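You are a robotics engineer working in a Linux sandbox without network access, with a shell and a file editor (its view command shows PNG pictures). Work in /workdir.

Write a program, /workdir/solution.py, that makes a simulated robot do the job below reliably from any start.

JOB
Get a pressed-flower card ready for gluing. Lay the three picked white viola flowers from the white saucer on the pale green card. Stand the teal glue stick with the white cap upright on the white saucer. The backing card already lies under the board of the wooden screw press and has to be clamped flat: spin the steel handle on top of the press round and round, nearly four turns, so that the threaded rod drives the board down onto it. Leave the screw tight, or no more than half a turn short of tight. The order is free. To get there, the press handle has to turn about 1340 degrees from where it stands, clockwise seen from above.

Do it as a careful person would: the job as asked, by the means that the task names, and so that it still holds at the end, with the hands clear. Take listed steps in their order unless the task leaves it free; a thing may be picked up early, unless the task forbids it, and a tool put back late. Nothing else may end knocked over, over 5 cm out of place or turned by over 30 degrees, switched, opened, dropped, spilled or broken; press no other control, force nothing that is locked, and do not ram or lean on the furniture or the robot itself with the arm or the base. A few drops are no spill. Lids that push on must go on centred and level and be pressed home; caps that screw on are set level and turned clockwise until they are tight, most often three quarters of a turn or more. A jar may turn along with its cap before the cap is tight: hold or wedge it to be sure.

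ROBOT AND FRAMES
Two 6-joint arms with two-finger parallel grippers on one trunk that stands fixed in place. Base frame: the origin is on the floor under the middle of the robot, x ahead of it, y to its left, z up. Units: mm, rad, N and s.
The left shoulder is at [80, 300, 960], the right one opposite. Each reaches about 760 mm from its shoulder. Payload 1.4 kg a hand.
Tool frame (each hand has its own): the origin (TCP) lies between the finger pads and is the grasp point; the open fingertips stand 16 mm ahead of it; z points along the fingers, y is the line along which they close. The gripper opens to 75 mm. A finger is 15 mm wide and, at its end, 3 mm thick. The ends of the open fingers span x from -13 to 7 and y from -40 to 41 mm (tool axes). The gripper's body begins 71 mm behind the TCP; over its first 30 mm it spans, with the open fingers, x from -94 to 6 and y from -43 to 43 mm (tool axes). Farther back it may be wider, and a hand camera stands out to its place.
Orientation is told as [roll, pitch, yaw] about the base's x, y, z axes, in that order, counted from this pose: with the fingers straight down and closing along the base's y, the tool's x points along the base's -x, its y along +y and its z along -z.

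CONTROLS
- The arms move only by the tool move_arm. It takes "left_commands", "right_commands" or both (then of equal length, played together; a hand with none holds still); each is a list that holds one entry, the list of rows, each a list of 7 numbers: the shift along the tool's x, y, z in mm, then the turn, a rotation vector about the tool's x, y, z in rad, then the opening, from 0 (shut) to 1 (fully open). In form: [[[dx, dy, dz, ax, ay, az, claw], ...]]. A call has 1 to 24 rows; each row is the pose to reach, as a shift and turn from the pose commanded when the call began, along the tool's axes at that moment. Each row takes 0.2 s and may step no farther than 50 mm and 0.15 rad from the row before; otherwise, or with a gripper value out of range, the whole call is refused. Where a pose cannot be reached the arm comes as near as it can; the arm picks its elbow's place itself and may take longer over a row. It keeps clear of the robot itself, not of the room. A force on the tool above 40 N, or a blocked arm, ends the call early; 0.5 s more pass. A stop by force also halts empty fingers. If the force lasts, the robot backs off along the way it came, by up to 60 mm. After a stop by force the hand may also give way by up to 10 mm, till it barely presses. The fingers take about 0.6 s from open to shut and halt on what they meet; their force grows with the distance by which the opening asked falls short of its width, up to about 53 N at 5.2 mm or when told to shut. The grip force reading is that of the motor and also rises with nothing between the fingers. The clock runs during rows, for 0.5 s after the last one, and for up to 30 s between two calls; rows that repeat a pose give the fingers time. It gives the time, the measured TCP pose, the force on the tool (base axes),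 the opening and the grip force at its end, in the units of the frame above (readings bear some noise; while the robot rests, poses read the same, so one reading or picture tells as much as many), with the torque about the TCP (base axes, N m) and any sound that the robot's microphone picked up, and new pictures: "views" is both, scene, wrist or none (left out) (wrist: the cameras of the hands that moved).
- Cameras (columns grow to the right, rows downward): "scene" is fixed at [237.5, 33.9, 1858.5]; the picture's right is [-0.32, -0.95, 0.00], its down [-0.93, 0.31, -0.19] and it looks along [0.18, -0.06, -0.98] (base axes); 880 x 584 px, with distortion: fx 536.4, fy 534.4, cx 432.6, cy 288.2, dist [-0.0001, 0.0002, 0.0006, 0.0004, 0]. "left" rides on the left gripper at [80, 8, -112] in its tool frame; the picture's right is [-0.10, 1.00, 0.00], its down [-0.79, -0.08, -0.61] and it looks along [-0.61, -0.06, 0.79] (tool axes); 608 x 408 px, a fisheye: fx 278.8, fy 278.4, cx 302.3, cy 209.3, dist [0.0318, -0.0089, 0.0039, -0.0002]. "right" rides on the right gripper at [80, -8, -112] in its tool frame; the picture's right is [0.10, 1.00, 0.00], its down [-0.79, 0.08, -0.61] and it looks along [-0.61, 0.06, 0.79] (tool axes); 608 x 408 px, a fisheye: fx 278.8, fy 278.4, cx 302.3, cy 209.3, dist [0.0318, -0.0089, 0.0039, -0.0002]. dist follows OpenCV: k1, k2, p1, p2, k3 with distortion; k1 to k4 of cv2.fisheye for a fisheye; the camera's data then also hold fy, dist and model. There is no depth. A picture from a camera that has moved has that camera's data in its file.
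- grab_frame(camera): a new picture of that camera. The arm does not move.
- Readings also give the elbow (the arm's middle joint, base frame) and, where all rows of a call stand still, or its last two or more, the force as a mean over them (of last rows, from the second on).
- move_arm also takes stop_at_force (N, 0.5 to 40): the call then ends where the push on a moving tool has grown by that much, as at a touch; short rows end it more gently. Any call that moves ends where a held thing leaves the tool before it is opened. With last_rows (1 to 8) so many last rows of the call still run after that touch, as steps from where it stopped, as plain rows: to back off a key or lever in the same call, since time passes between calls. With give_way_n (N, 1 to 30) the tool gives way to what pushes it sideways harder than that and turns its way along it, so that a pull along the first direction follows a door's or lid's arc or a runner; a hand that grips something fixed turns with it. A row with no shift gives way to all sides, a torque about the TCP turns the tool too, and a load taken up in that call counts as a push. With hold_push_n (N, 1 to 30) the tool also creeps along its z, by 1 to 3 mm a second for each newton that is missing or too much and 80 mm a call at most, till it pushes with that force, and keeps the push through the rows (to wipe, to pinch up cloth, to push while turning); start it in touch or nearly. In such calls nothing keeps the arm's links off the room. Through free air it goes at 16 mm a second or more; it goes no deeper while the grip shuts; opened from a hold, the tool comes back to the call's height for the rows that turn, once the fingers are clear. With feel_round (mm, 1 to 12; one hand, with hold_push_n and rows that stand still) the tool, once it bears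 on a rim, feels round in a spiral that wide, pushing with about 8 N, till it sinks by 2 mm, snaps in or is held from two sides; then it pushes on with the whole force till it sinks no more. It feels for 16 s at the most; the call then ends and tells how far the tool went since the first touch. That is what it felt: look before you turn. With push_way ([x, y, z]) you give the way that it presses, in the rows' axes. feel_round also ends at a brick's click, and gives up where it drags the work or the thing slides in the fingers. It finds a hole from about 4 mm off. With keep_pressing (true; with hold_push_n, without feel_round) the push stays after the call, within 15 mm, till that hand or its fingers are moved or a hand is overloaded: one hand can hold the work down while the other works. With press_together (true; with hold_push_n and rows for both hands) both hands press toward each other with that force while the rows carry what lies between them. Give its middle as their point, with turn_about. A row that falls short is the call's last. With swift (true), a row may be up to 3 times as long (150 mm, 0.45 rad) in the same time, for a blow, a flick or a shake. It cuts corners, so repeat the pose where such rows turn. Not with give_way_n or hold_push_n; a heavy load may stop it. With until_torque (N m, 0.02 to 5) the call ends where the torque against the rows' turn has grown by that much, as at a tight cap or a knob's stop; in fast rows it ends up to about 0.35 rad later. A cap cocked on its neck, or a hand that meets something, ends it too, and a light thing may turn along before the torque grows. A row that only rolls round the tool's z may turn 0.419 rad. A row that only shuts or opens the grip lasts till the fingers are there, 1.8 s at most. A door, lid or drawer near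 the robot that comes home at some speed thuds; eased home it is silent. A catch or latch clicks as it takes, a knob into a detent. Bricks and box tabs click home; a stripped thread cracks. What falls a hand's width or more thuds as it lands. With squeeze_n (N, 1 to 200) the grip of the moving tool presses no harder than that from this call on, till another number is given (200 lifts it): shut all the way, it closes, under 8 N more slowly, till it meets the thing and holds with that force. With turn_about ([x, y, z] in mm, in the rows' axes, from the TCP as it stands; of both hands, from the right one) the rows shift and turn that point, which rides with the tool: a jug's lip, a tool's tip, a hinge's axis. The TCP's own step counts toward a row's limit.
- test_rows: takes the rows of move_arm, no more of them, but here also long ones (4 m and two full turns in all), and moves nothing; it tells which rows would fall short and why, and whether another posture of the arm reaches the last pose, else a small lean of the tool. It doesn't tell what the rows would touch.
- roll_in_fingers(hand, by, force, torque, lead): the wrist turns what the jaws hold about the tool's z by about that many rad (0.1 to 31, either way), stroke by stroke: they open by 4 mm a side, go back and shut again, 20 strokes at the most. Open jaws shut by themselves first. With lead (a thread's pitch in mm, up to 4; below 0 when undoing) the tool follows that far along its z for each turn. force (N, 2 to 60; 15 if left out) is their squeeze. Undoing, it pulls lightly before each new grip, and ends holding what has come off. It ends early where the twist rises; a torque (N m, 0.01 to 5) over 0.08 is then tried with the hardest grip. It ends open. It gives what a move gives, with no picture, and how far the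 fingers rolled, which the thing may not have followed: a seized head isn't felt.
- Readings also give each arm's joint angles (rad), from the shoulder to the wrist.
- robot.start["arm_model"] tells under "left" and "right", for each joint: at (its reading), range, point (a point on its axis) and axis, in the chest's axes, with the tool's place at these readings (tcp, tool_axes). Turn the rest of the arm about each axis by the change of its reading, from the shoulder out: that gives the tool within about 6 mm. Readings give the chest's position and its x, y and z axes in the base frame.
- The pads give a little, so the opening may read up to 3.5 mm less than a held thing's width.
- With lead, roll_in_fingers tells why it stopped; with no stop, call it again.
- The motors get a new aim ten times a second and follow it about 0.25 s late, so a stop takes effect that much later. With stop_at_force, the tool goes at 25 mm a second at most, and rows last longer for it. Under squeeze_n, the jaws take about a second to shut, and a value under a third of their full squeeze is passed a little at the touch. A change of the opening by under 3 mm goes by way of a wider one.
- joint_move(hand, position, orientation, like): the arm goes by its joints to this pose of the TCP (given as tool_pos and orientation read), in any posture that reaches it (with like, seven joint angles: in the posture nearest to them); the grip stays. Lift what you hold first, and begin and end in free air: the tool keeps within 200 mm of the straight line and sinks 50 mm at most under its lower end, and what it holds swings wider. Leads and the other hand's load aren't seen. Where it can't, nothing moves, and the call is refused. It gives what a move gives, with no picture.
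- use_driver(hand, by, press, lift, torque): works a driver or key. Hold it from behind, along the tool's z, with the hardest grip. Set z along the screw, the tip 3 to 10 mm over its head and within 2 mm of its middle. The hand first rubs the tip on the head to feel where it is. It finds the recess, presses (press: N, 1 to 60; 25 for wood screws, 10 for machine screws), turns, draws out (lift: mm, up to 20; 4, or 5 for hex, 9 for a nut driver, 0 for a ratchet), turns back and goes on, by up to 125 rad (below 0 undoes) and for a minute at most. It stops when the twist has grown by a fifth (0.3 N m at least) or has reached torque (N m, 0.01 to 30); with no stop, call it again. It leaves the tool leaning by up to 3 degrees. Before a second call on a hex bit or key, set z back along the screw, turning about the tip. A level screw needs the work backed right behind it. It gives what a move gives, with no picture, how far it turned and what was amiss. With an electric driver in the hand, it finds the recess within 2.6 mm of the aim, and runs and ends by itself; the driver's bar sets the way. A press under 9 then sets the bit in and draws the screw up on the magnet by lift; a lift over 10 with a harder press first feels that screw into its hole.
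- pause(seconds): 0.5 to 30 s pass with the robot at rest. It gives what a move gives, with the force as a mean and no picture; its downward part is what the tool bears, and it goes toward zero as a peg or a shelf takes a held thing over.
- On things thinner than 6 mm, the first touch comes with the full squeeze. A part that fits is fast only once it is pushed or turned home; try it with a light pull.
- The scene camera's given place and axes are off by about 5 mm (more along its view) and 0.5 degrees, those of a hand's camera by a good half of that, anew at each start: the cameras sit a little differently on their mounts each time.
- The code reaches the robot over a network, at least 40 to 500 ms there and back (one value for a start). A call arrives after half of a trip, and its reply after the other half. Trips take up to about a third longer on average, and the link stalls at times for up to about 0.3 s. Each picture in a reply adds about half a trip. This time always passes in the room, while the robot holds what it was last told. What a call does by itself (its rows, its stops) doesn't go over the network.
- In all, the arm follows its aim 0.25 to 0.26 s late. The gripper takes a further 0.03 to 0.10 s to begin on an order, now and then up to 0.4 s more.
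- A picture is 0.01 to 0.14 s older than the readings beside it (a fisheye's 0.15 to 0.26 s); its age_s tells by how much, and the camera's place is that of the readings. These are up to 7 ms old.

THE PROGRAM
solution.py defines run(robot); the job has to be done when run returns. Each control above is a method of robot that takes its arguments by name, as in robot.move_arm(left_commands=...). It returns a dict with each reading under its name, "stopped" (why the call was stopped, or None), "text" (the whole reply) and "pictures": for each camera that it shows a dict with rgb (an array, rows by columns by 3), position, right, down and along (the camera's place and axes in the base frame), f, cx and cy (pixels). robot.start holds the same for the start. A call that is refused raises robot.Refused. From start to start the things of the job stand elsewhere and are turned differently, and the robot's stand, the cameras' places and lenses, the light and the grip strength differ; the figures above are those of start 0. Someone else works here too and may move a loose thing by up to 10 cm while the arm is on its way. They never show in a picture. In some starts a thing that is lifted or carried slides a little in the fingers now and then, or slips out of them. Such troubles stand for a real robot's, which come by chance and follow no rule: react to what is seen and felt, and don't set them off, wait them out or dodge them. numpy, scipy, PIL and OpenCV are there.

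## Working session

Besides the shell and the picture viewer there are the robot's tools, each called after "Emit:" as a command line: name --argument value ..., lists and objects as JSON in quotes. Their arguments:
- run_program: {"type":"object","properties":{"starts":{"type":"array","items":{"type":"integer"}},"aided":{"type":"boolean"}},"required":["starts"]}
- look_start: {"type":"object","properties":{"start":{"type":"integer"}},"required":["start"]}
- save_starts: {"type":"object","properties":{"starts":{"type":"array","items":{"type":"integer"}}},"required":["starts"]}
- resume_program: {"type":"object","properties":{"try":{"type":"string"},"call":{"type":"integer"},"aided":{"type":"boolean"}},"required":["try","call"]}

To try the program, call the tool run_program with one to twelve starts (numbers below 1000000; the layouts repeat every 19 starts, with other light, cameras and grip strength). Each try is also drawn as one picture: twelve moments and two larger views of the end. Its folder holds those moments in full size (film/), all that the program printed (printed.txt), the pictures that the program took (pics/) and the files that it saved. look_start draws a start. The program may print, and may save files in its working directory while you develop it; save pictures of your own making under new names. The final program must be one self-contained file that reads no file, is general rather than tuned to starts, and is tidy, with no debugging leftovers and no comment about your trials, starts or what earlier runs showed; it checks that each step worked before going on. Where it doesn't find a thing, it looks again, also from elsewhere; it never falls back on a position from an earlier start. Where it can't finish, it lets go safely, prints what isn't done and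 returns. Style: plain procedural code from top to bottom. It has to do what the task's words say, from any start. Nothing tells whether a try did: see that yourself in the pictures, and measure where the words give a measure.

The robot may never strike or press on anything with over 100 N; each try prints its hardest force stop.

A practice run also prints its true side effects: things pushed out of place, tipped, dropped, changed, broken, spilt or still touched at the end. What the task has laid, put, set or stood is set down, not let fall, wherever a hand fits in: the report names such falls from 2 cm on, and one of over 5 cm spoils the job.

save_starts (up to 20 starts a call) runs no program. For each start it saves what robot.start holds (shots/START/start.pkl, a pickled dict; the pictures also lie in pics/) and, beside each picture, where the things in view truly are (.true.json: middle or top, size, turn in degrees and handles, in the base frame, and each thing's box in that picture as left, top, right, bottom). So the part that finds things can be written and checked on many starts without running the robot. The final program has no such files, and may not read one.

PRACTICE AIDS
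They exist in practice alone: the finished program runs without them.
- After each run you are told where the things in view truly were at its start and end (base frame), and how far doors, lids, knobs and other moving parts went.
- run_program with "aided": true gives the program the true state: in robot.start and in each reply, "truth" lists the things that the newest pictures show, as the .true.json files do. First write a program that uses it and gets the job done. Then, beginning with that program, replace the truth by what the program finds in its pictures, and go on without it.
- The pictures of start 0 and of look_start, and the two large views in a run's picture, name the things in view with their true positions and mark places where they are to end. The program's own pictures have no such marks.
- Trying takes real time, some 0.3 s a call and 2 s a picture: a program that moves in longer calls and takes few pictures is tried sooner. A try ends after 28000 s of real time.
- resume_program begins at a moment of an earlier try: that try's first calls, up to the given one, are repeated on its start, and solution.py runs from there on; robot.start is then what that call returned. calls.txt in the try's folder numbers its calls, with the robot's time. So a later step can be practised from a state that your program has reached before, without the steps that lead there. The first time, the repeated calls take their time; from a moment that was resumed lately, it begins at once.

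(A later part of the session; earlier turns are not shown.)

View /tmp/m0.png

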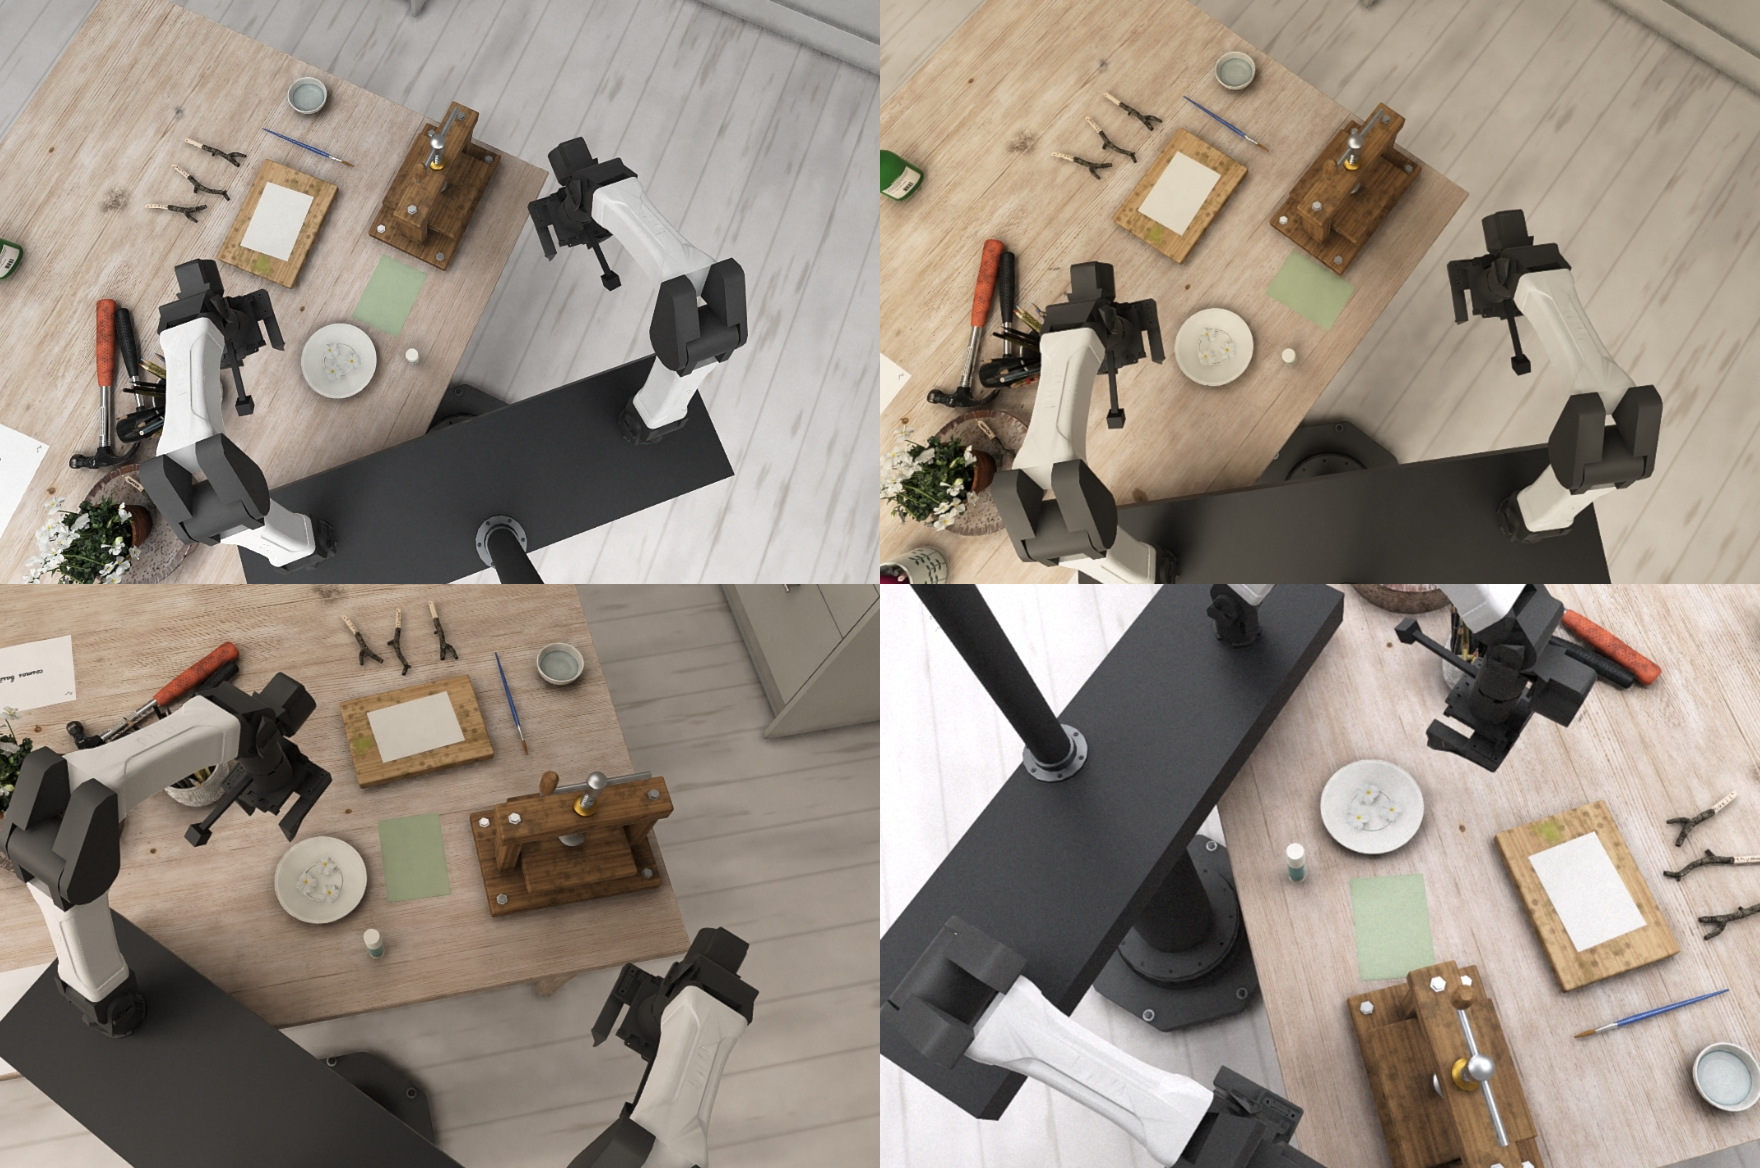

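View /tmp/m1.png

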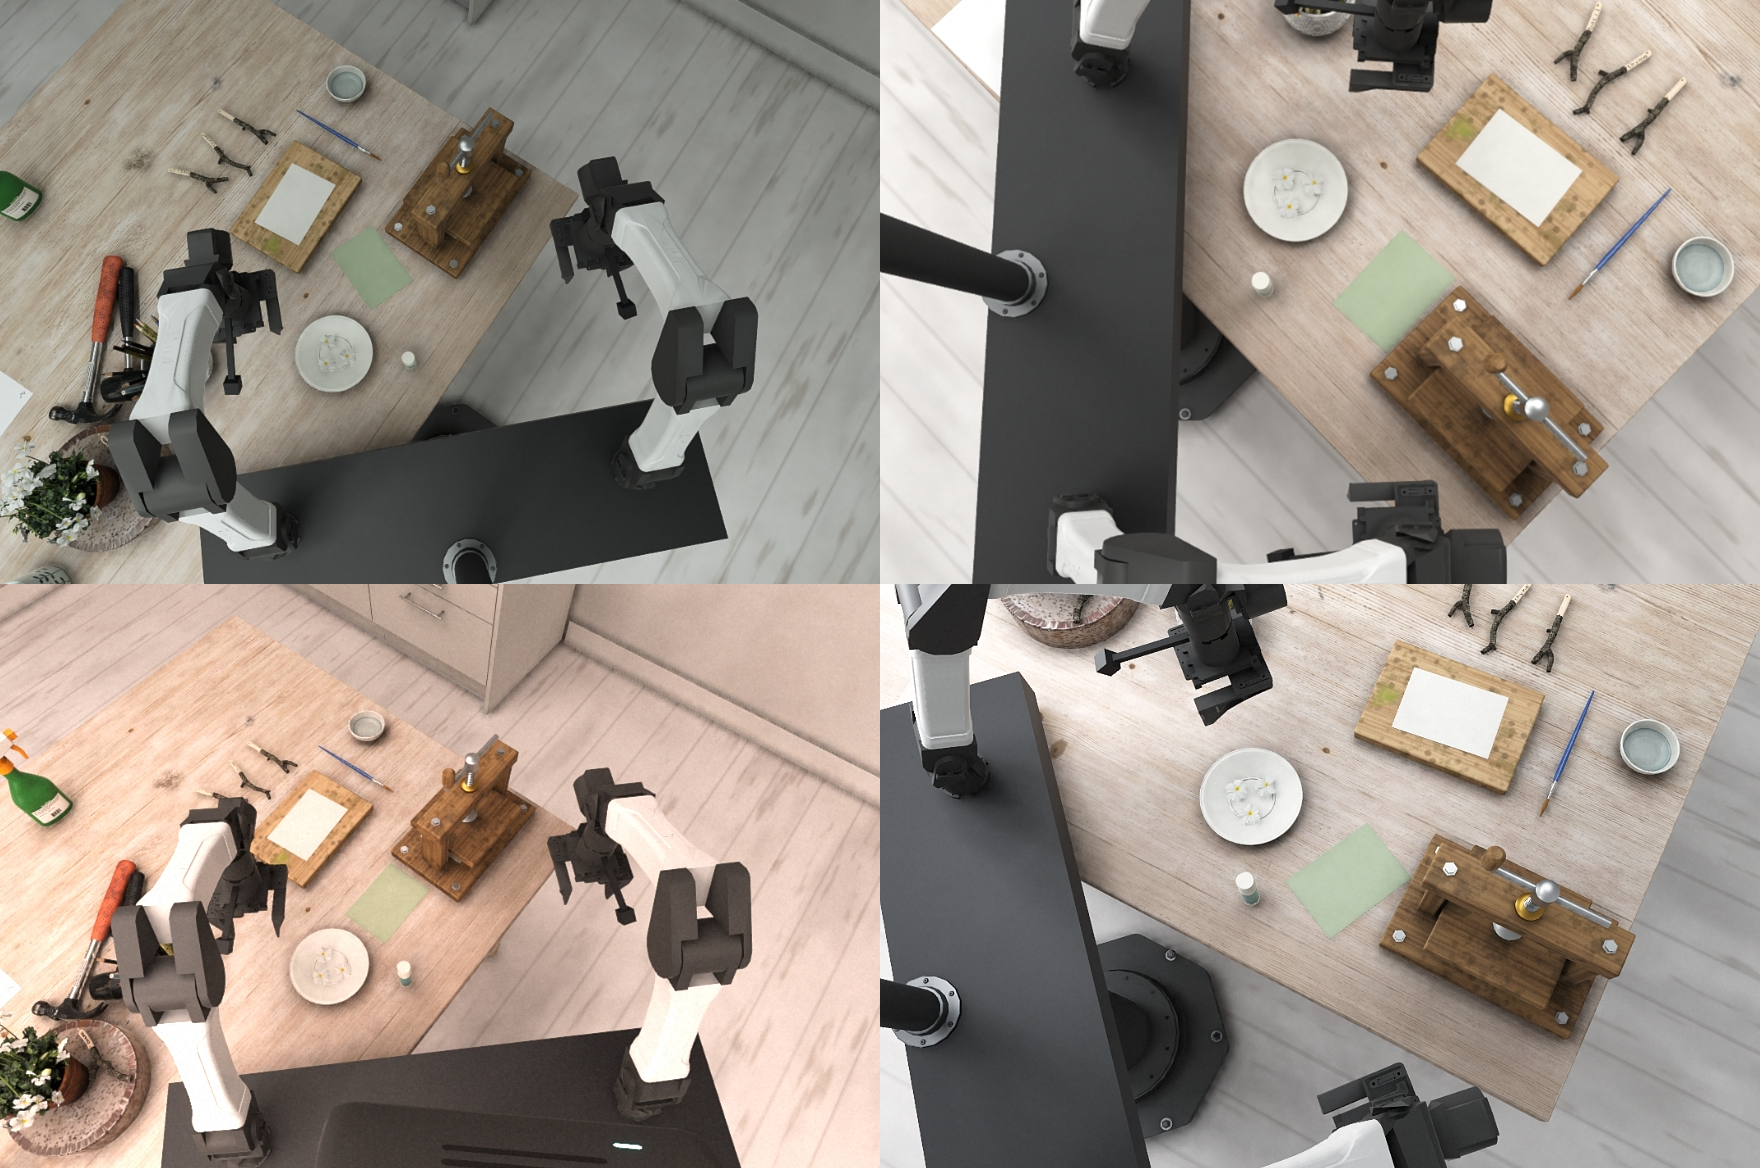

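View /tmp/m2.png

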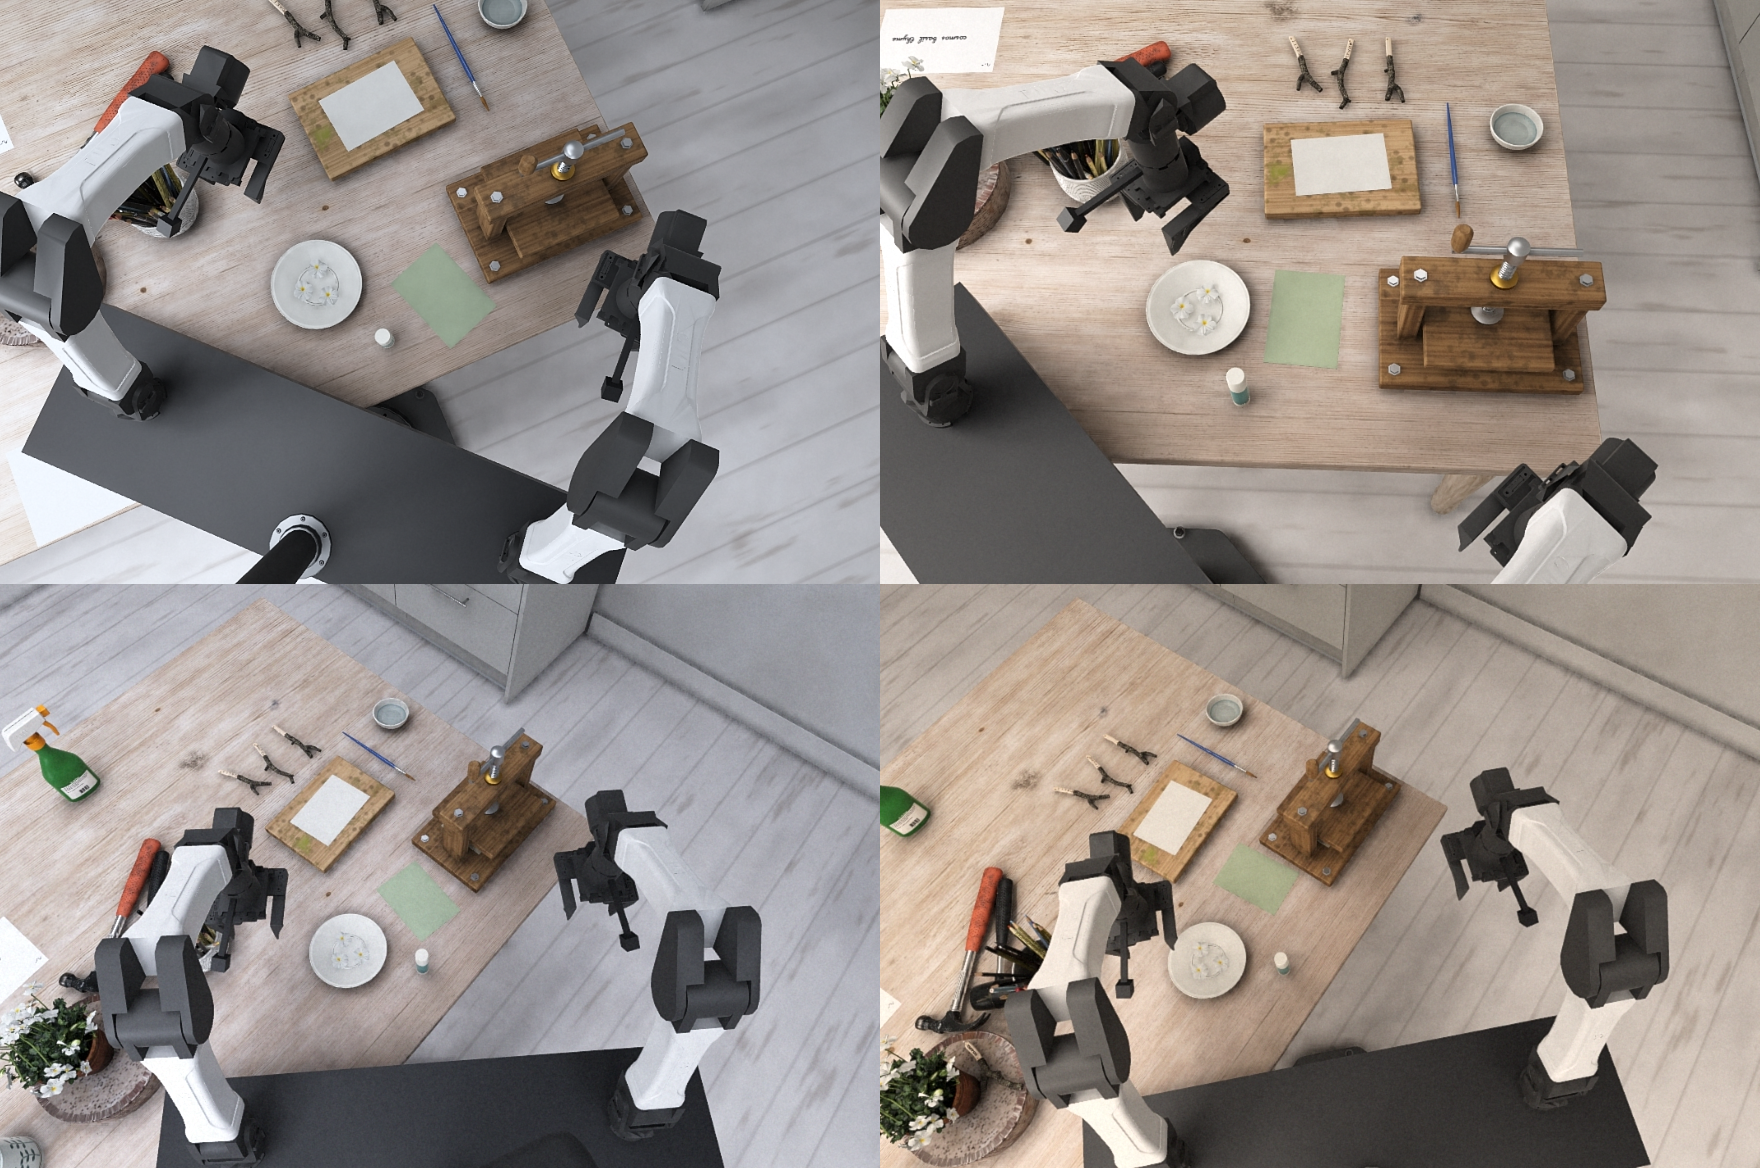

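View /tmp/m3.png

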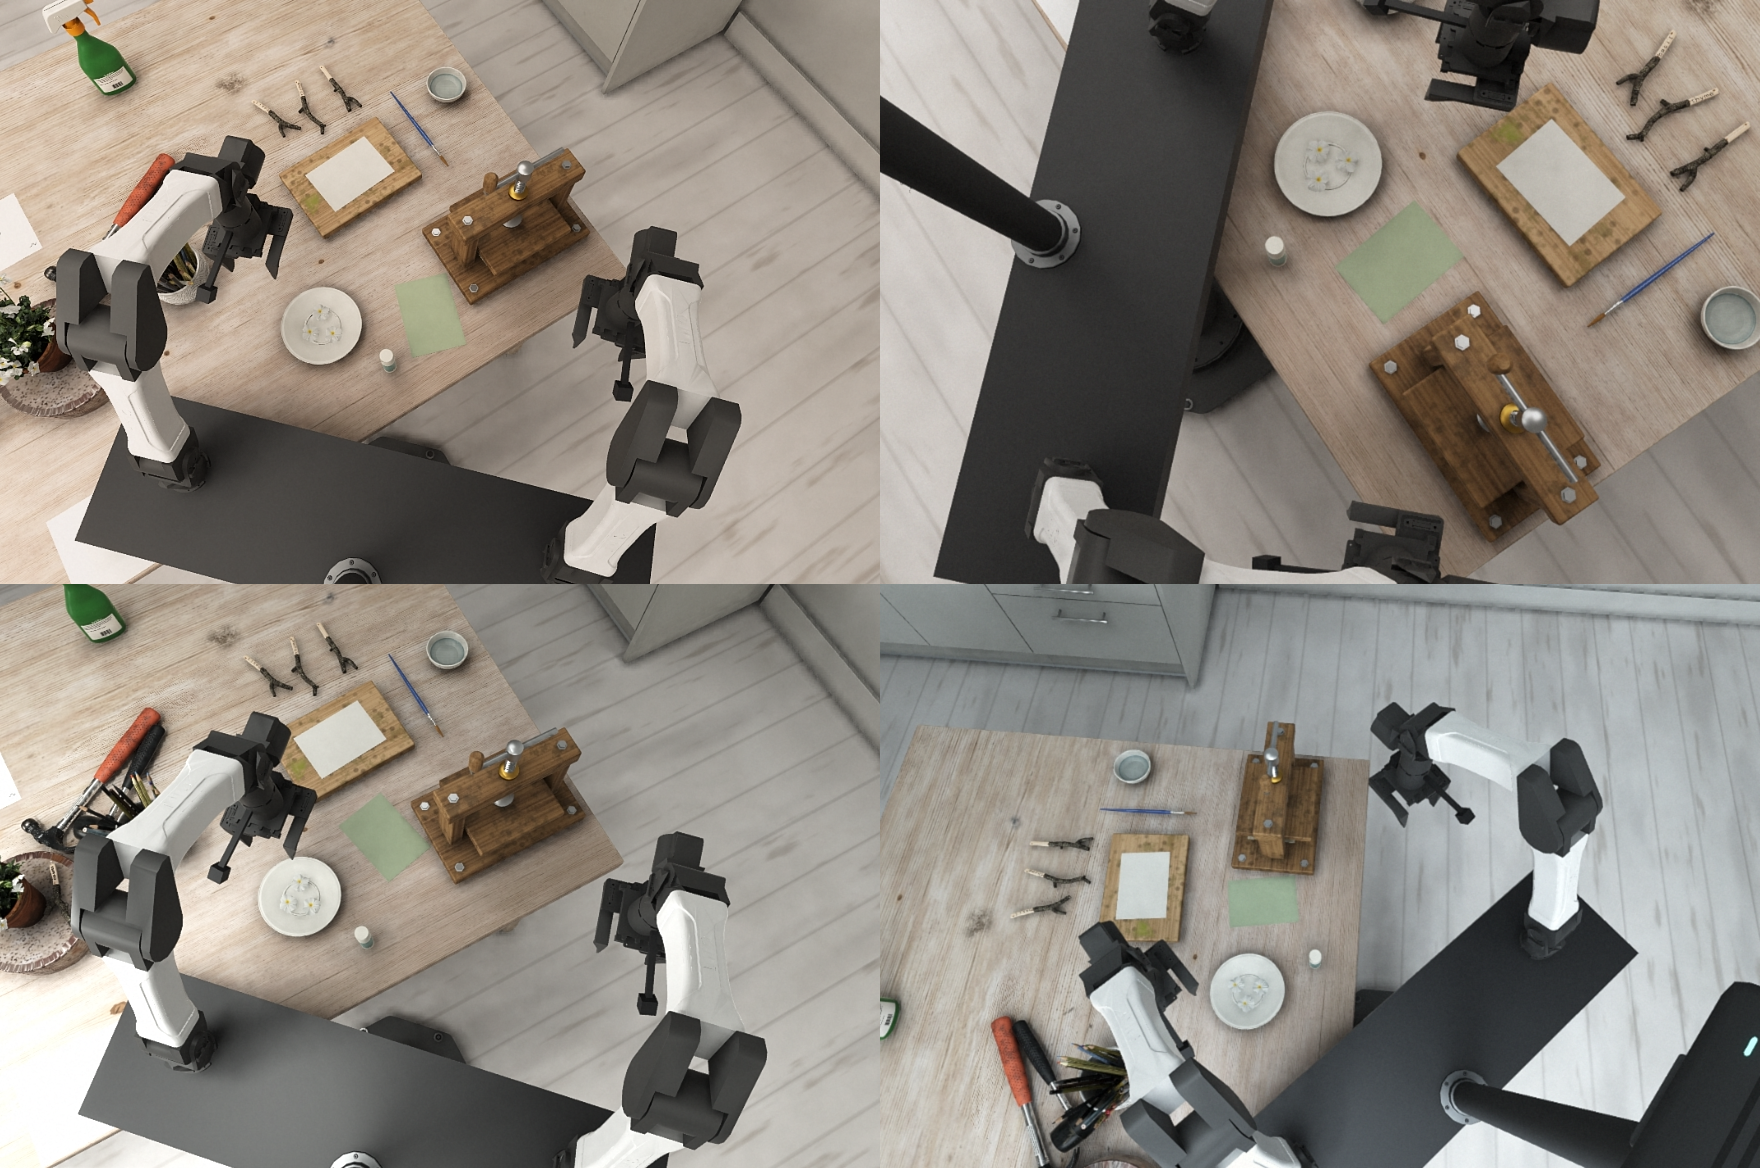

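View /tmp/m4.png

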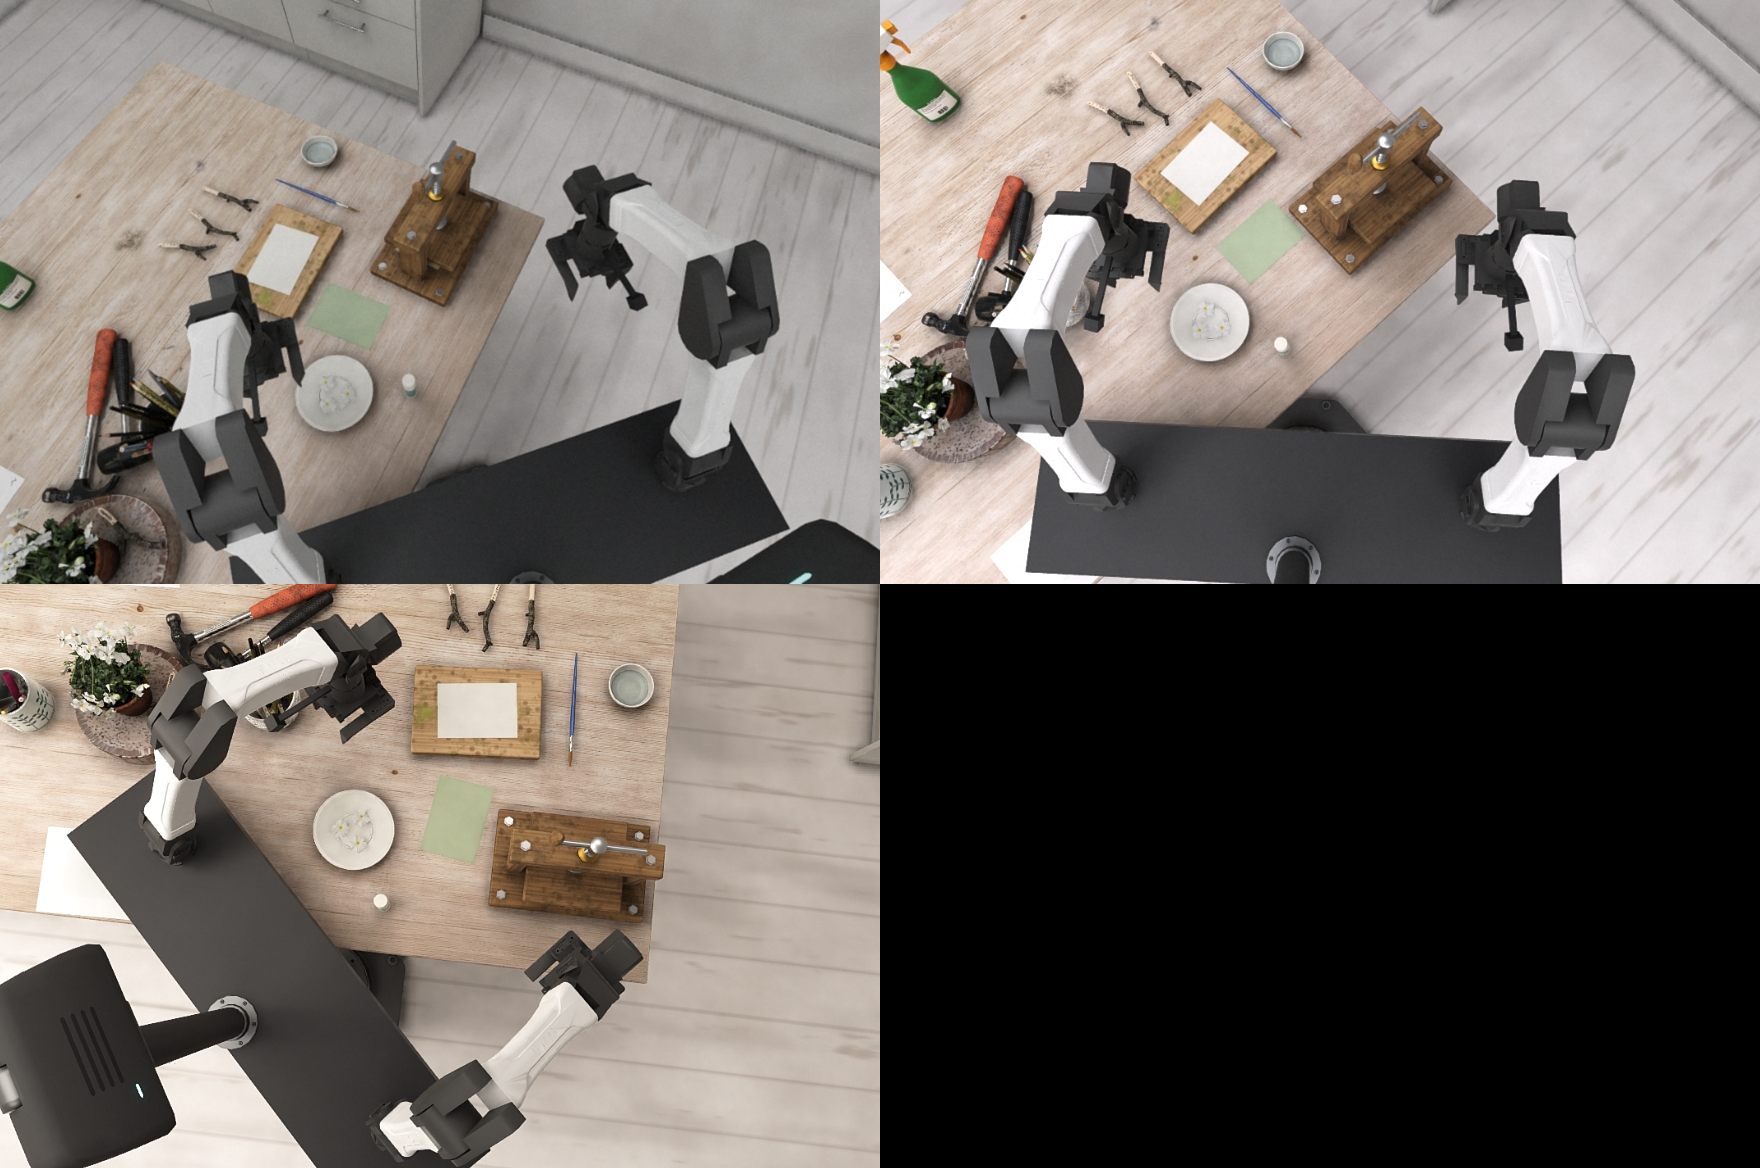

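```bash
cd /workdir; python3 -c "
import cv2,numpy as np
a=cv2.imread('shots/9/pics/000_scene.png')[210:410,480:740]
b=cv2.imread('shots/7/pics/000_scene.png')[230:470,490:770]
c=cv2.imread('shots/9/pics/000_scene.png')[250:420,250:480]
d=cv2.imread('shots/0/pics/000_left.png')[0:200,0:280]
r=lambda x:cv2.resize(x,(880,680),interpolation=cv2.INTER_CUBIC)
cv2.imwrite('/tmp/z.png',np.vstack([np.hstack([r(a),r(b)]),np.hstack([r(c),r(d)])]))
ims=[cv2.imread(f'/workdir/shots/{s}/pics/000_{c}.png') for s in (1,6,13) for c in ('left','right')]
cv2.imwrite('/tmp/w.png',np.vstack([np.hstack(ims[0:2]),np.hstack(ims[2:4]),np.hstack(ims[4:6])]))
"
python3 - <<'E'
import json,pickle
names={}
for s in range(19):
    for c in ('scene','left','right'):
        t=json.load(open(f'/workdir/shots/{s}/pics/000_{c}.true.json'))
        for x in t['things']:
            names.setdefault(x['name'],(s,x))
for k,v in names.items(): print(k,v)
for s in range(19):
    d=pickle.load(open(f'/workdir/shots/{s}/start.pkl','rb'))
    p=d['pictures']['left']; print(s,p['f'],p['cx'],p['cy'],p['rgb'].shape,p['position'],p['along'],p['dist'], d['left_orientation'],d['right_orientation'],d['left_gripper_width'])
E
```

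```text
picked viola flower (0, {'name': 'picked viola flower', 'centre': [336.0, 202.0, 769.0], 'size': [31.0, 29.0, 6.0], 'yaw': 135.0, 'tilt': 0, 'foot_top_z': [766.0, 772.0], 'box': [326, 364, 342, 380]})
green mount board (0, {'name': 'green mount board', 'top': [450.0, 47.0, 761.0], 'size': [120.0, 80.0], 'yaw': -47.0})
glue stick (0, {'name': 'glue stick', 'centre': [311.0, 42.0, 802.0], 'size': [24.0, 24.0, 84.0], 'yaw': 135.0, 'tilt': 0, 'foot_top_z': [760.0, 843.0], 'box': [408, 356, 419, 364]})
saucer (0, {'name': 'saucer', 'centre': [354.0, 184.0, 770.0], 'size': [150.0, 148.0, 20.0], 'yaw': 135.0, 'tilt': 0, 'foot_top_z': [760.0, 780.0], 'box': [301, 323, 377, 398]})
press handle (0, {'name': 'press handle', 'centre': [613.0, -103.0, 981.0], 'handles': [[574.0, -65.0, 1038.0]], 'moves': 'turns', 'axis': [0.0, 0.0, -1.0], 'pivot': [622.0, -113.0, 1010.0], 'now': 1080.0, 'shut_open': [0.0, 2520.0], 'box': [413, 106, 459, 183]})
pencil with a grey lead (0, {'name': 'pencil with a grey lead', 'centre': [383.0, 424.0, 833.0], 'size': [134.0, 7.0, 7.0], 'yaw': -87.0, 'tilt': 81, 'foot_top_z': [766.0, 900.0]})
pencil with a brown lead (0, {'name': 'pencil with a brown lead', 'centre': [369.0, 425.0, 834.0], 'size': [134.0, 7.0, 7.0], 'yaw': -121.0, 'tilt': 82, 'foot_top_z': [767.0, 901.0]})
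eight-b graphite pencil (0, {'name': 'eight-b graphite pencil', 'centre': [351.0, 434.0, 842.0], 'size': [152.0, 8.0, 8.0], 'yaw': -95.0, 'tilt': 84, 'foot_top_z': [766.0, 918.0]})
pencil with a green lead (0, {'name': 'pencil with a green lead', 'centre': [416.0, 440.0, 838.0], 'size': [149.0, 7.0, 7.0], 'yaw': 18.0, 'tilt': 95, 'foot_top_z': [766.0, 911.0]})
charcoal pencil (0, {'name': 'charcoal pencil', 'centre': [344.0, 440.0, 847.0], 'size': [162.0, 7.0, 7.0], 'yaw': 57.0, 'tilt': 83, 'foot_top_z': [767.0, 928.0]})
pencil with a violet lead (0, {'name': 'pencil with a violet lead', 'centre': [425.0, 456.0, 842.0], 'size': [154.0, 7.0, 7.0], 'yaw': -23.0, 'tilt': 83, 'foot_top_z': [766.0, 919.0]})
pencil with a slate grey lead (0, {'name': 'pencil with a slate grey lead', 'centre': [345.0, 453.0, 844.0], 'size': [158.0, 8.0, 8.0], 'yaw': -122.0, 'tilt': 77, 'foot_top_z': [766.0, 922.0]})
pencil with a yellow lead (0, {'name': 'pencil with a yellow lead', 'centre': [361.0, 447.0, 821.0], 'size': [144.0, 7.0, 7.0], 'yaw': -99.0, 'tilt': 48, 'foot_top_z': [765.0, 876.0]})
four-b graphite pencil (0, {'name': 'four-b graphite pencil', 'centre': [337.0, 453.0, 844.0], 'size': [157.0, 7.0, 7.0], 'yaw': -159.0, 'tilt': 79, 'foot_top_z': [766.0, 922.0]})
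ebony graphite pencil (1, {'name': 'ebony graphite pencil', 'centre': [405.0, 461.0, 850.0], 'size': [166.0, 8.0, 8.0], 'yaw': -171.0, 'tilt': 84, 'foot_top_z': [766.0, 933.0], 'box': [152, 374, 160, 380]})
two-b graphite pencil (1, {'name': 'two-b graphite pencil', 'centre': [405.0, 469.0, 847.0], 'size': [162.0, 7.0, 7.0], 'yaw': 1.0, 'tilt': 83, 'foot_top_z': [766.0, 928.0], 'box': [146, 377, 160, 383]})
pencil with a sky blue lead (5, {'name': 'pencil with a sky blue lead', 'centre': [392.0, 429.0, 843.0], 'size': [160.0, 7.0, 7.0], 'yaw': -4.0, 'tilt': 76, 'foot_top_z': [766.0, 920.0], 'box': [452, -10, 465, 2]})
pencil with a light blue lead (5, {'name': 'pencil with a light blue lead', 'centre': [379.0, 439.0, 827.0], 'size': [160.0, 7.0, 7.0], 'yaw': 32.0, 'tilt': 56, 'foot_top_z': [765.0, 889.0], 'box': [431, -10, 456, 15]})
pencil with an orange lead (13, {'name': 'pencil with an orange lead', 'centre': [334.0, 475.0, 826.0], 'size': [165.0, 7.0, 7.0], 'yaw': 36.0, 'tilt': 50, 'foot_top_z': [765.0, 888.0]})
glue stick cap (14, {'name': 'glue stick cap', 'centre': [311.0, 113.0, 841.0], 'size': [24.0, 24.0, 32.0], 'yaw': 135.0, 'tilt': 0, 'foot_top_z': [824.0, 857.0], 'box': [354, 341, 371, 360]})
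mount board card (14, {'name': 'mount board card', 'centre': [513.0, 148.0, 761.0], 'size': [148.0, 105.0, 1.0], 'yaw': 59.0, 'tilt': 0, 'foot_top_z': [760.0, 761.0], 'box': [338, 209, 431, 298]})
0 278.8 302.3 209.3 (408, 608, 3) [317.2 308.2 997.2] [ 0.6103 -0.0601 -0.7899] [ 0.0318 -0.0089  0.0039 -0.0002] [-0.001, -0.002, -0.004] [0.005, 0.002, 0.002] 75.1
1 278.8 302.3 209.3 (408, 608, 3) [317.4 310.1 997.2] [ 0.6095 -0.0561 -0.7908] [ 0.0318 -0.0089  0.0039 -0.0002] [0.004, -0.002, 0.0] [0.007, 0.003, 0.002] 75.1
2 278.8 302.3 209.3 (408, 608, 3) [ 316.5  308.9 1000.2] [ 0.6093 -0.0644 -0.7903] [ 0.0318 -0.0089  0.0039 -0.0002] [-0.007, -0.002, 0.0] [0.005, -0.007, -0.002] 75.0
3 278.8 302.3 209.3 (408, 608, 3) [317.5 308.1 997.3] [ 0.6128 -0.0599 -0.788 ] [ 0.0318 -0.0089  0.0039 -0.0002] [0.007, -0.005, -0.011] [0.007, -0.004, 0.002] 75.0
4 278.8 302.3 209.3 (408, 608, 3) [ 314.9  307.2 1004.2] [ 0.5955 -0.0622 -0.801 ] [ 0.0318 -0.0089  0.0039 -0.0002] [0.005, 0.017, -0.011] [-0.005, -0.002, 0.0] 74.9
5 278.8 302.3 209.3 (408, 608, 3) [317.1 308.4 997.3] [ 0.6104 -0.0591 -0.7899] [ 0.0318 -0.0089  0.0039 -0.0002] [0.005, -0.003, -0.007] [-0.009, -0.004, 0.002] 75.0
6 278.8 302.3 209.3 (408, 608, 3) [317.5 307.6 993.3] [ 0.6042 -0.0561 -0.7949] [ 0.0318 -0.0089  0.0039 -0.0002] [0.011, 0.005, -0.009] [-0.007, 0.0, 0.01] 74.9
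7 278.8 302.3 209.3 (408, 608, 3) [ 314.9  309.6 1002.5] [ 0.5985 -0.0636 -0.7986] [ 0.0318 -0.0089  0.0039 -0.0002] [-0.009, 0.012, 0.002] [0.007, -0.009, 0.0] 75.1
8 278.8 302.3 209.3 (408, 608, 3) [ 318.   306.6 1000.4] [ 0.6064 -0.068  -0.7922] [ 0.0318 -0.0089  0.0039 -0.0002] [-0.003, 0.004, -0.009] [0.007, -0.005, 0.003] 75.0
9 278.8 302.3 209.3 (408, 608, 3) [317.3 309.5 997.6] [ 0.6116 -0.0667 -0.7884] [ 0.0318 -0.0089  0.0039 -0.0002] [-0.007, -0.004, 0.0] [0.005, -0.005, 0.0] 75.0
10 278.8 302.3 209.3 (408, 608, 3) [317.1 307.1 996.9] [ 0.6101 -0.061  -0.7899] [ 0.0318 -0.0089  0.0039 -0.0002] [0.007, -0.003, -0.01] [0.007, 0.007, 0.003] 74.9
11 278.8 302.3 209.3 (408, 608, 3) [317.3 307.9 996.9] [ 0.6105 -0.0617 -0.7896] [ 0.0318 -0.0089  0.0039 -0.0002] [0.004, 0.0, -0.007] [0.007, 0.003, 0.009] 75.0
12 278.8 302.3 209.3 (408, 608, 3) [317.  309.7 997.4] [ 0.6132 -0.0562 -0.7879] [ 0.0318 -0.0089  0.0039 -0.0002] [0.003, -0.004, 0.0] [0.002, -0.004, 0.002] 75.1
13 278.8 302.3 209.3 (408, 608, 3) [316.6 310.1 997.9] [ 0.6102 -0.0539 -0.7904] [ 0.0318 -0.0089  0.0039 -0.0002] [0.007, -0.002, -0.002] [-0.005, -0.003, 0.01] 74.9
14 278.8 302.3 209.3 (408, 608, 3) [317.3 309.2 997.3] [ 0.6165 -0.0629 -0.7849] [ 0.0318 -0.0089  0.0039 -0.0002] [-0.007, -0.009, 0.002] [0.005, 0.0, 0.005] 75.0
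15 278.8 302.3 209.3 (408, 608, 3) [317.1 307.  997.4] [ 0.6124 -0.0679 -0.7876] [ 0.0318 -0.0089  0.0039 -0.0002] [-0.005, -0.005, -0.007] [-0.007, -0.003, 0.002] 75.0
16 278.8 302.3 209.3 (408, 608, 3) [317.1 308.8 997.7] [ 0.6121 -0.0572 -0.7888] [ 0.0318 -0.0089  0.0039 -0.0002] [0.007, -0.003, -0.005] [0.007, -0.003, 0.005] 74.9
17 278.8 302.3 209.3 (408, 608, 3) [317.8 307.8 997.1] [ 0.6138 -0.0606 -0.7872] [ 0.0318 -0.0089  0.0039 -0.0002] [0.005, -0.005, -0.009] [0.005, -0.005, -0.002] 75.0
18 278.8 302.3 209.3 (408, 608, 3) [ 318.   307.2 1003.7] [ 0.6146 -0.0608 -0.7865] [ 0.0318 -0.0089  0.0039 -0.0002] [0.007, -0.009, -0.009] [0.007, -0.009, 0.012] 75.0
```

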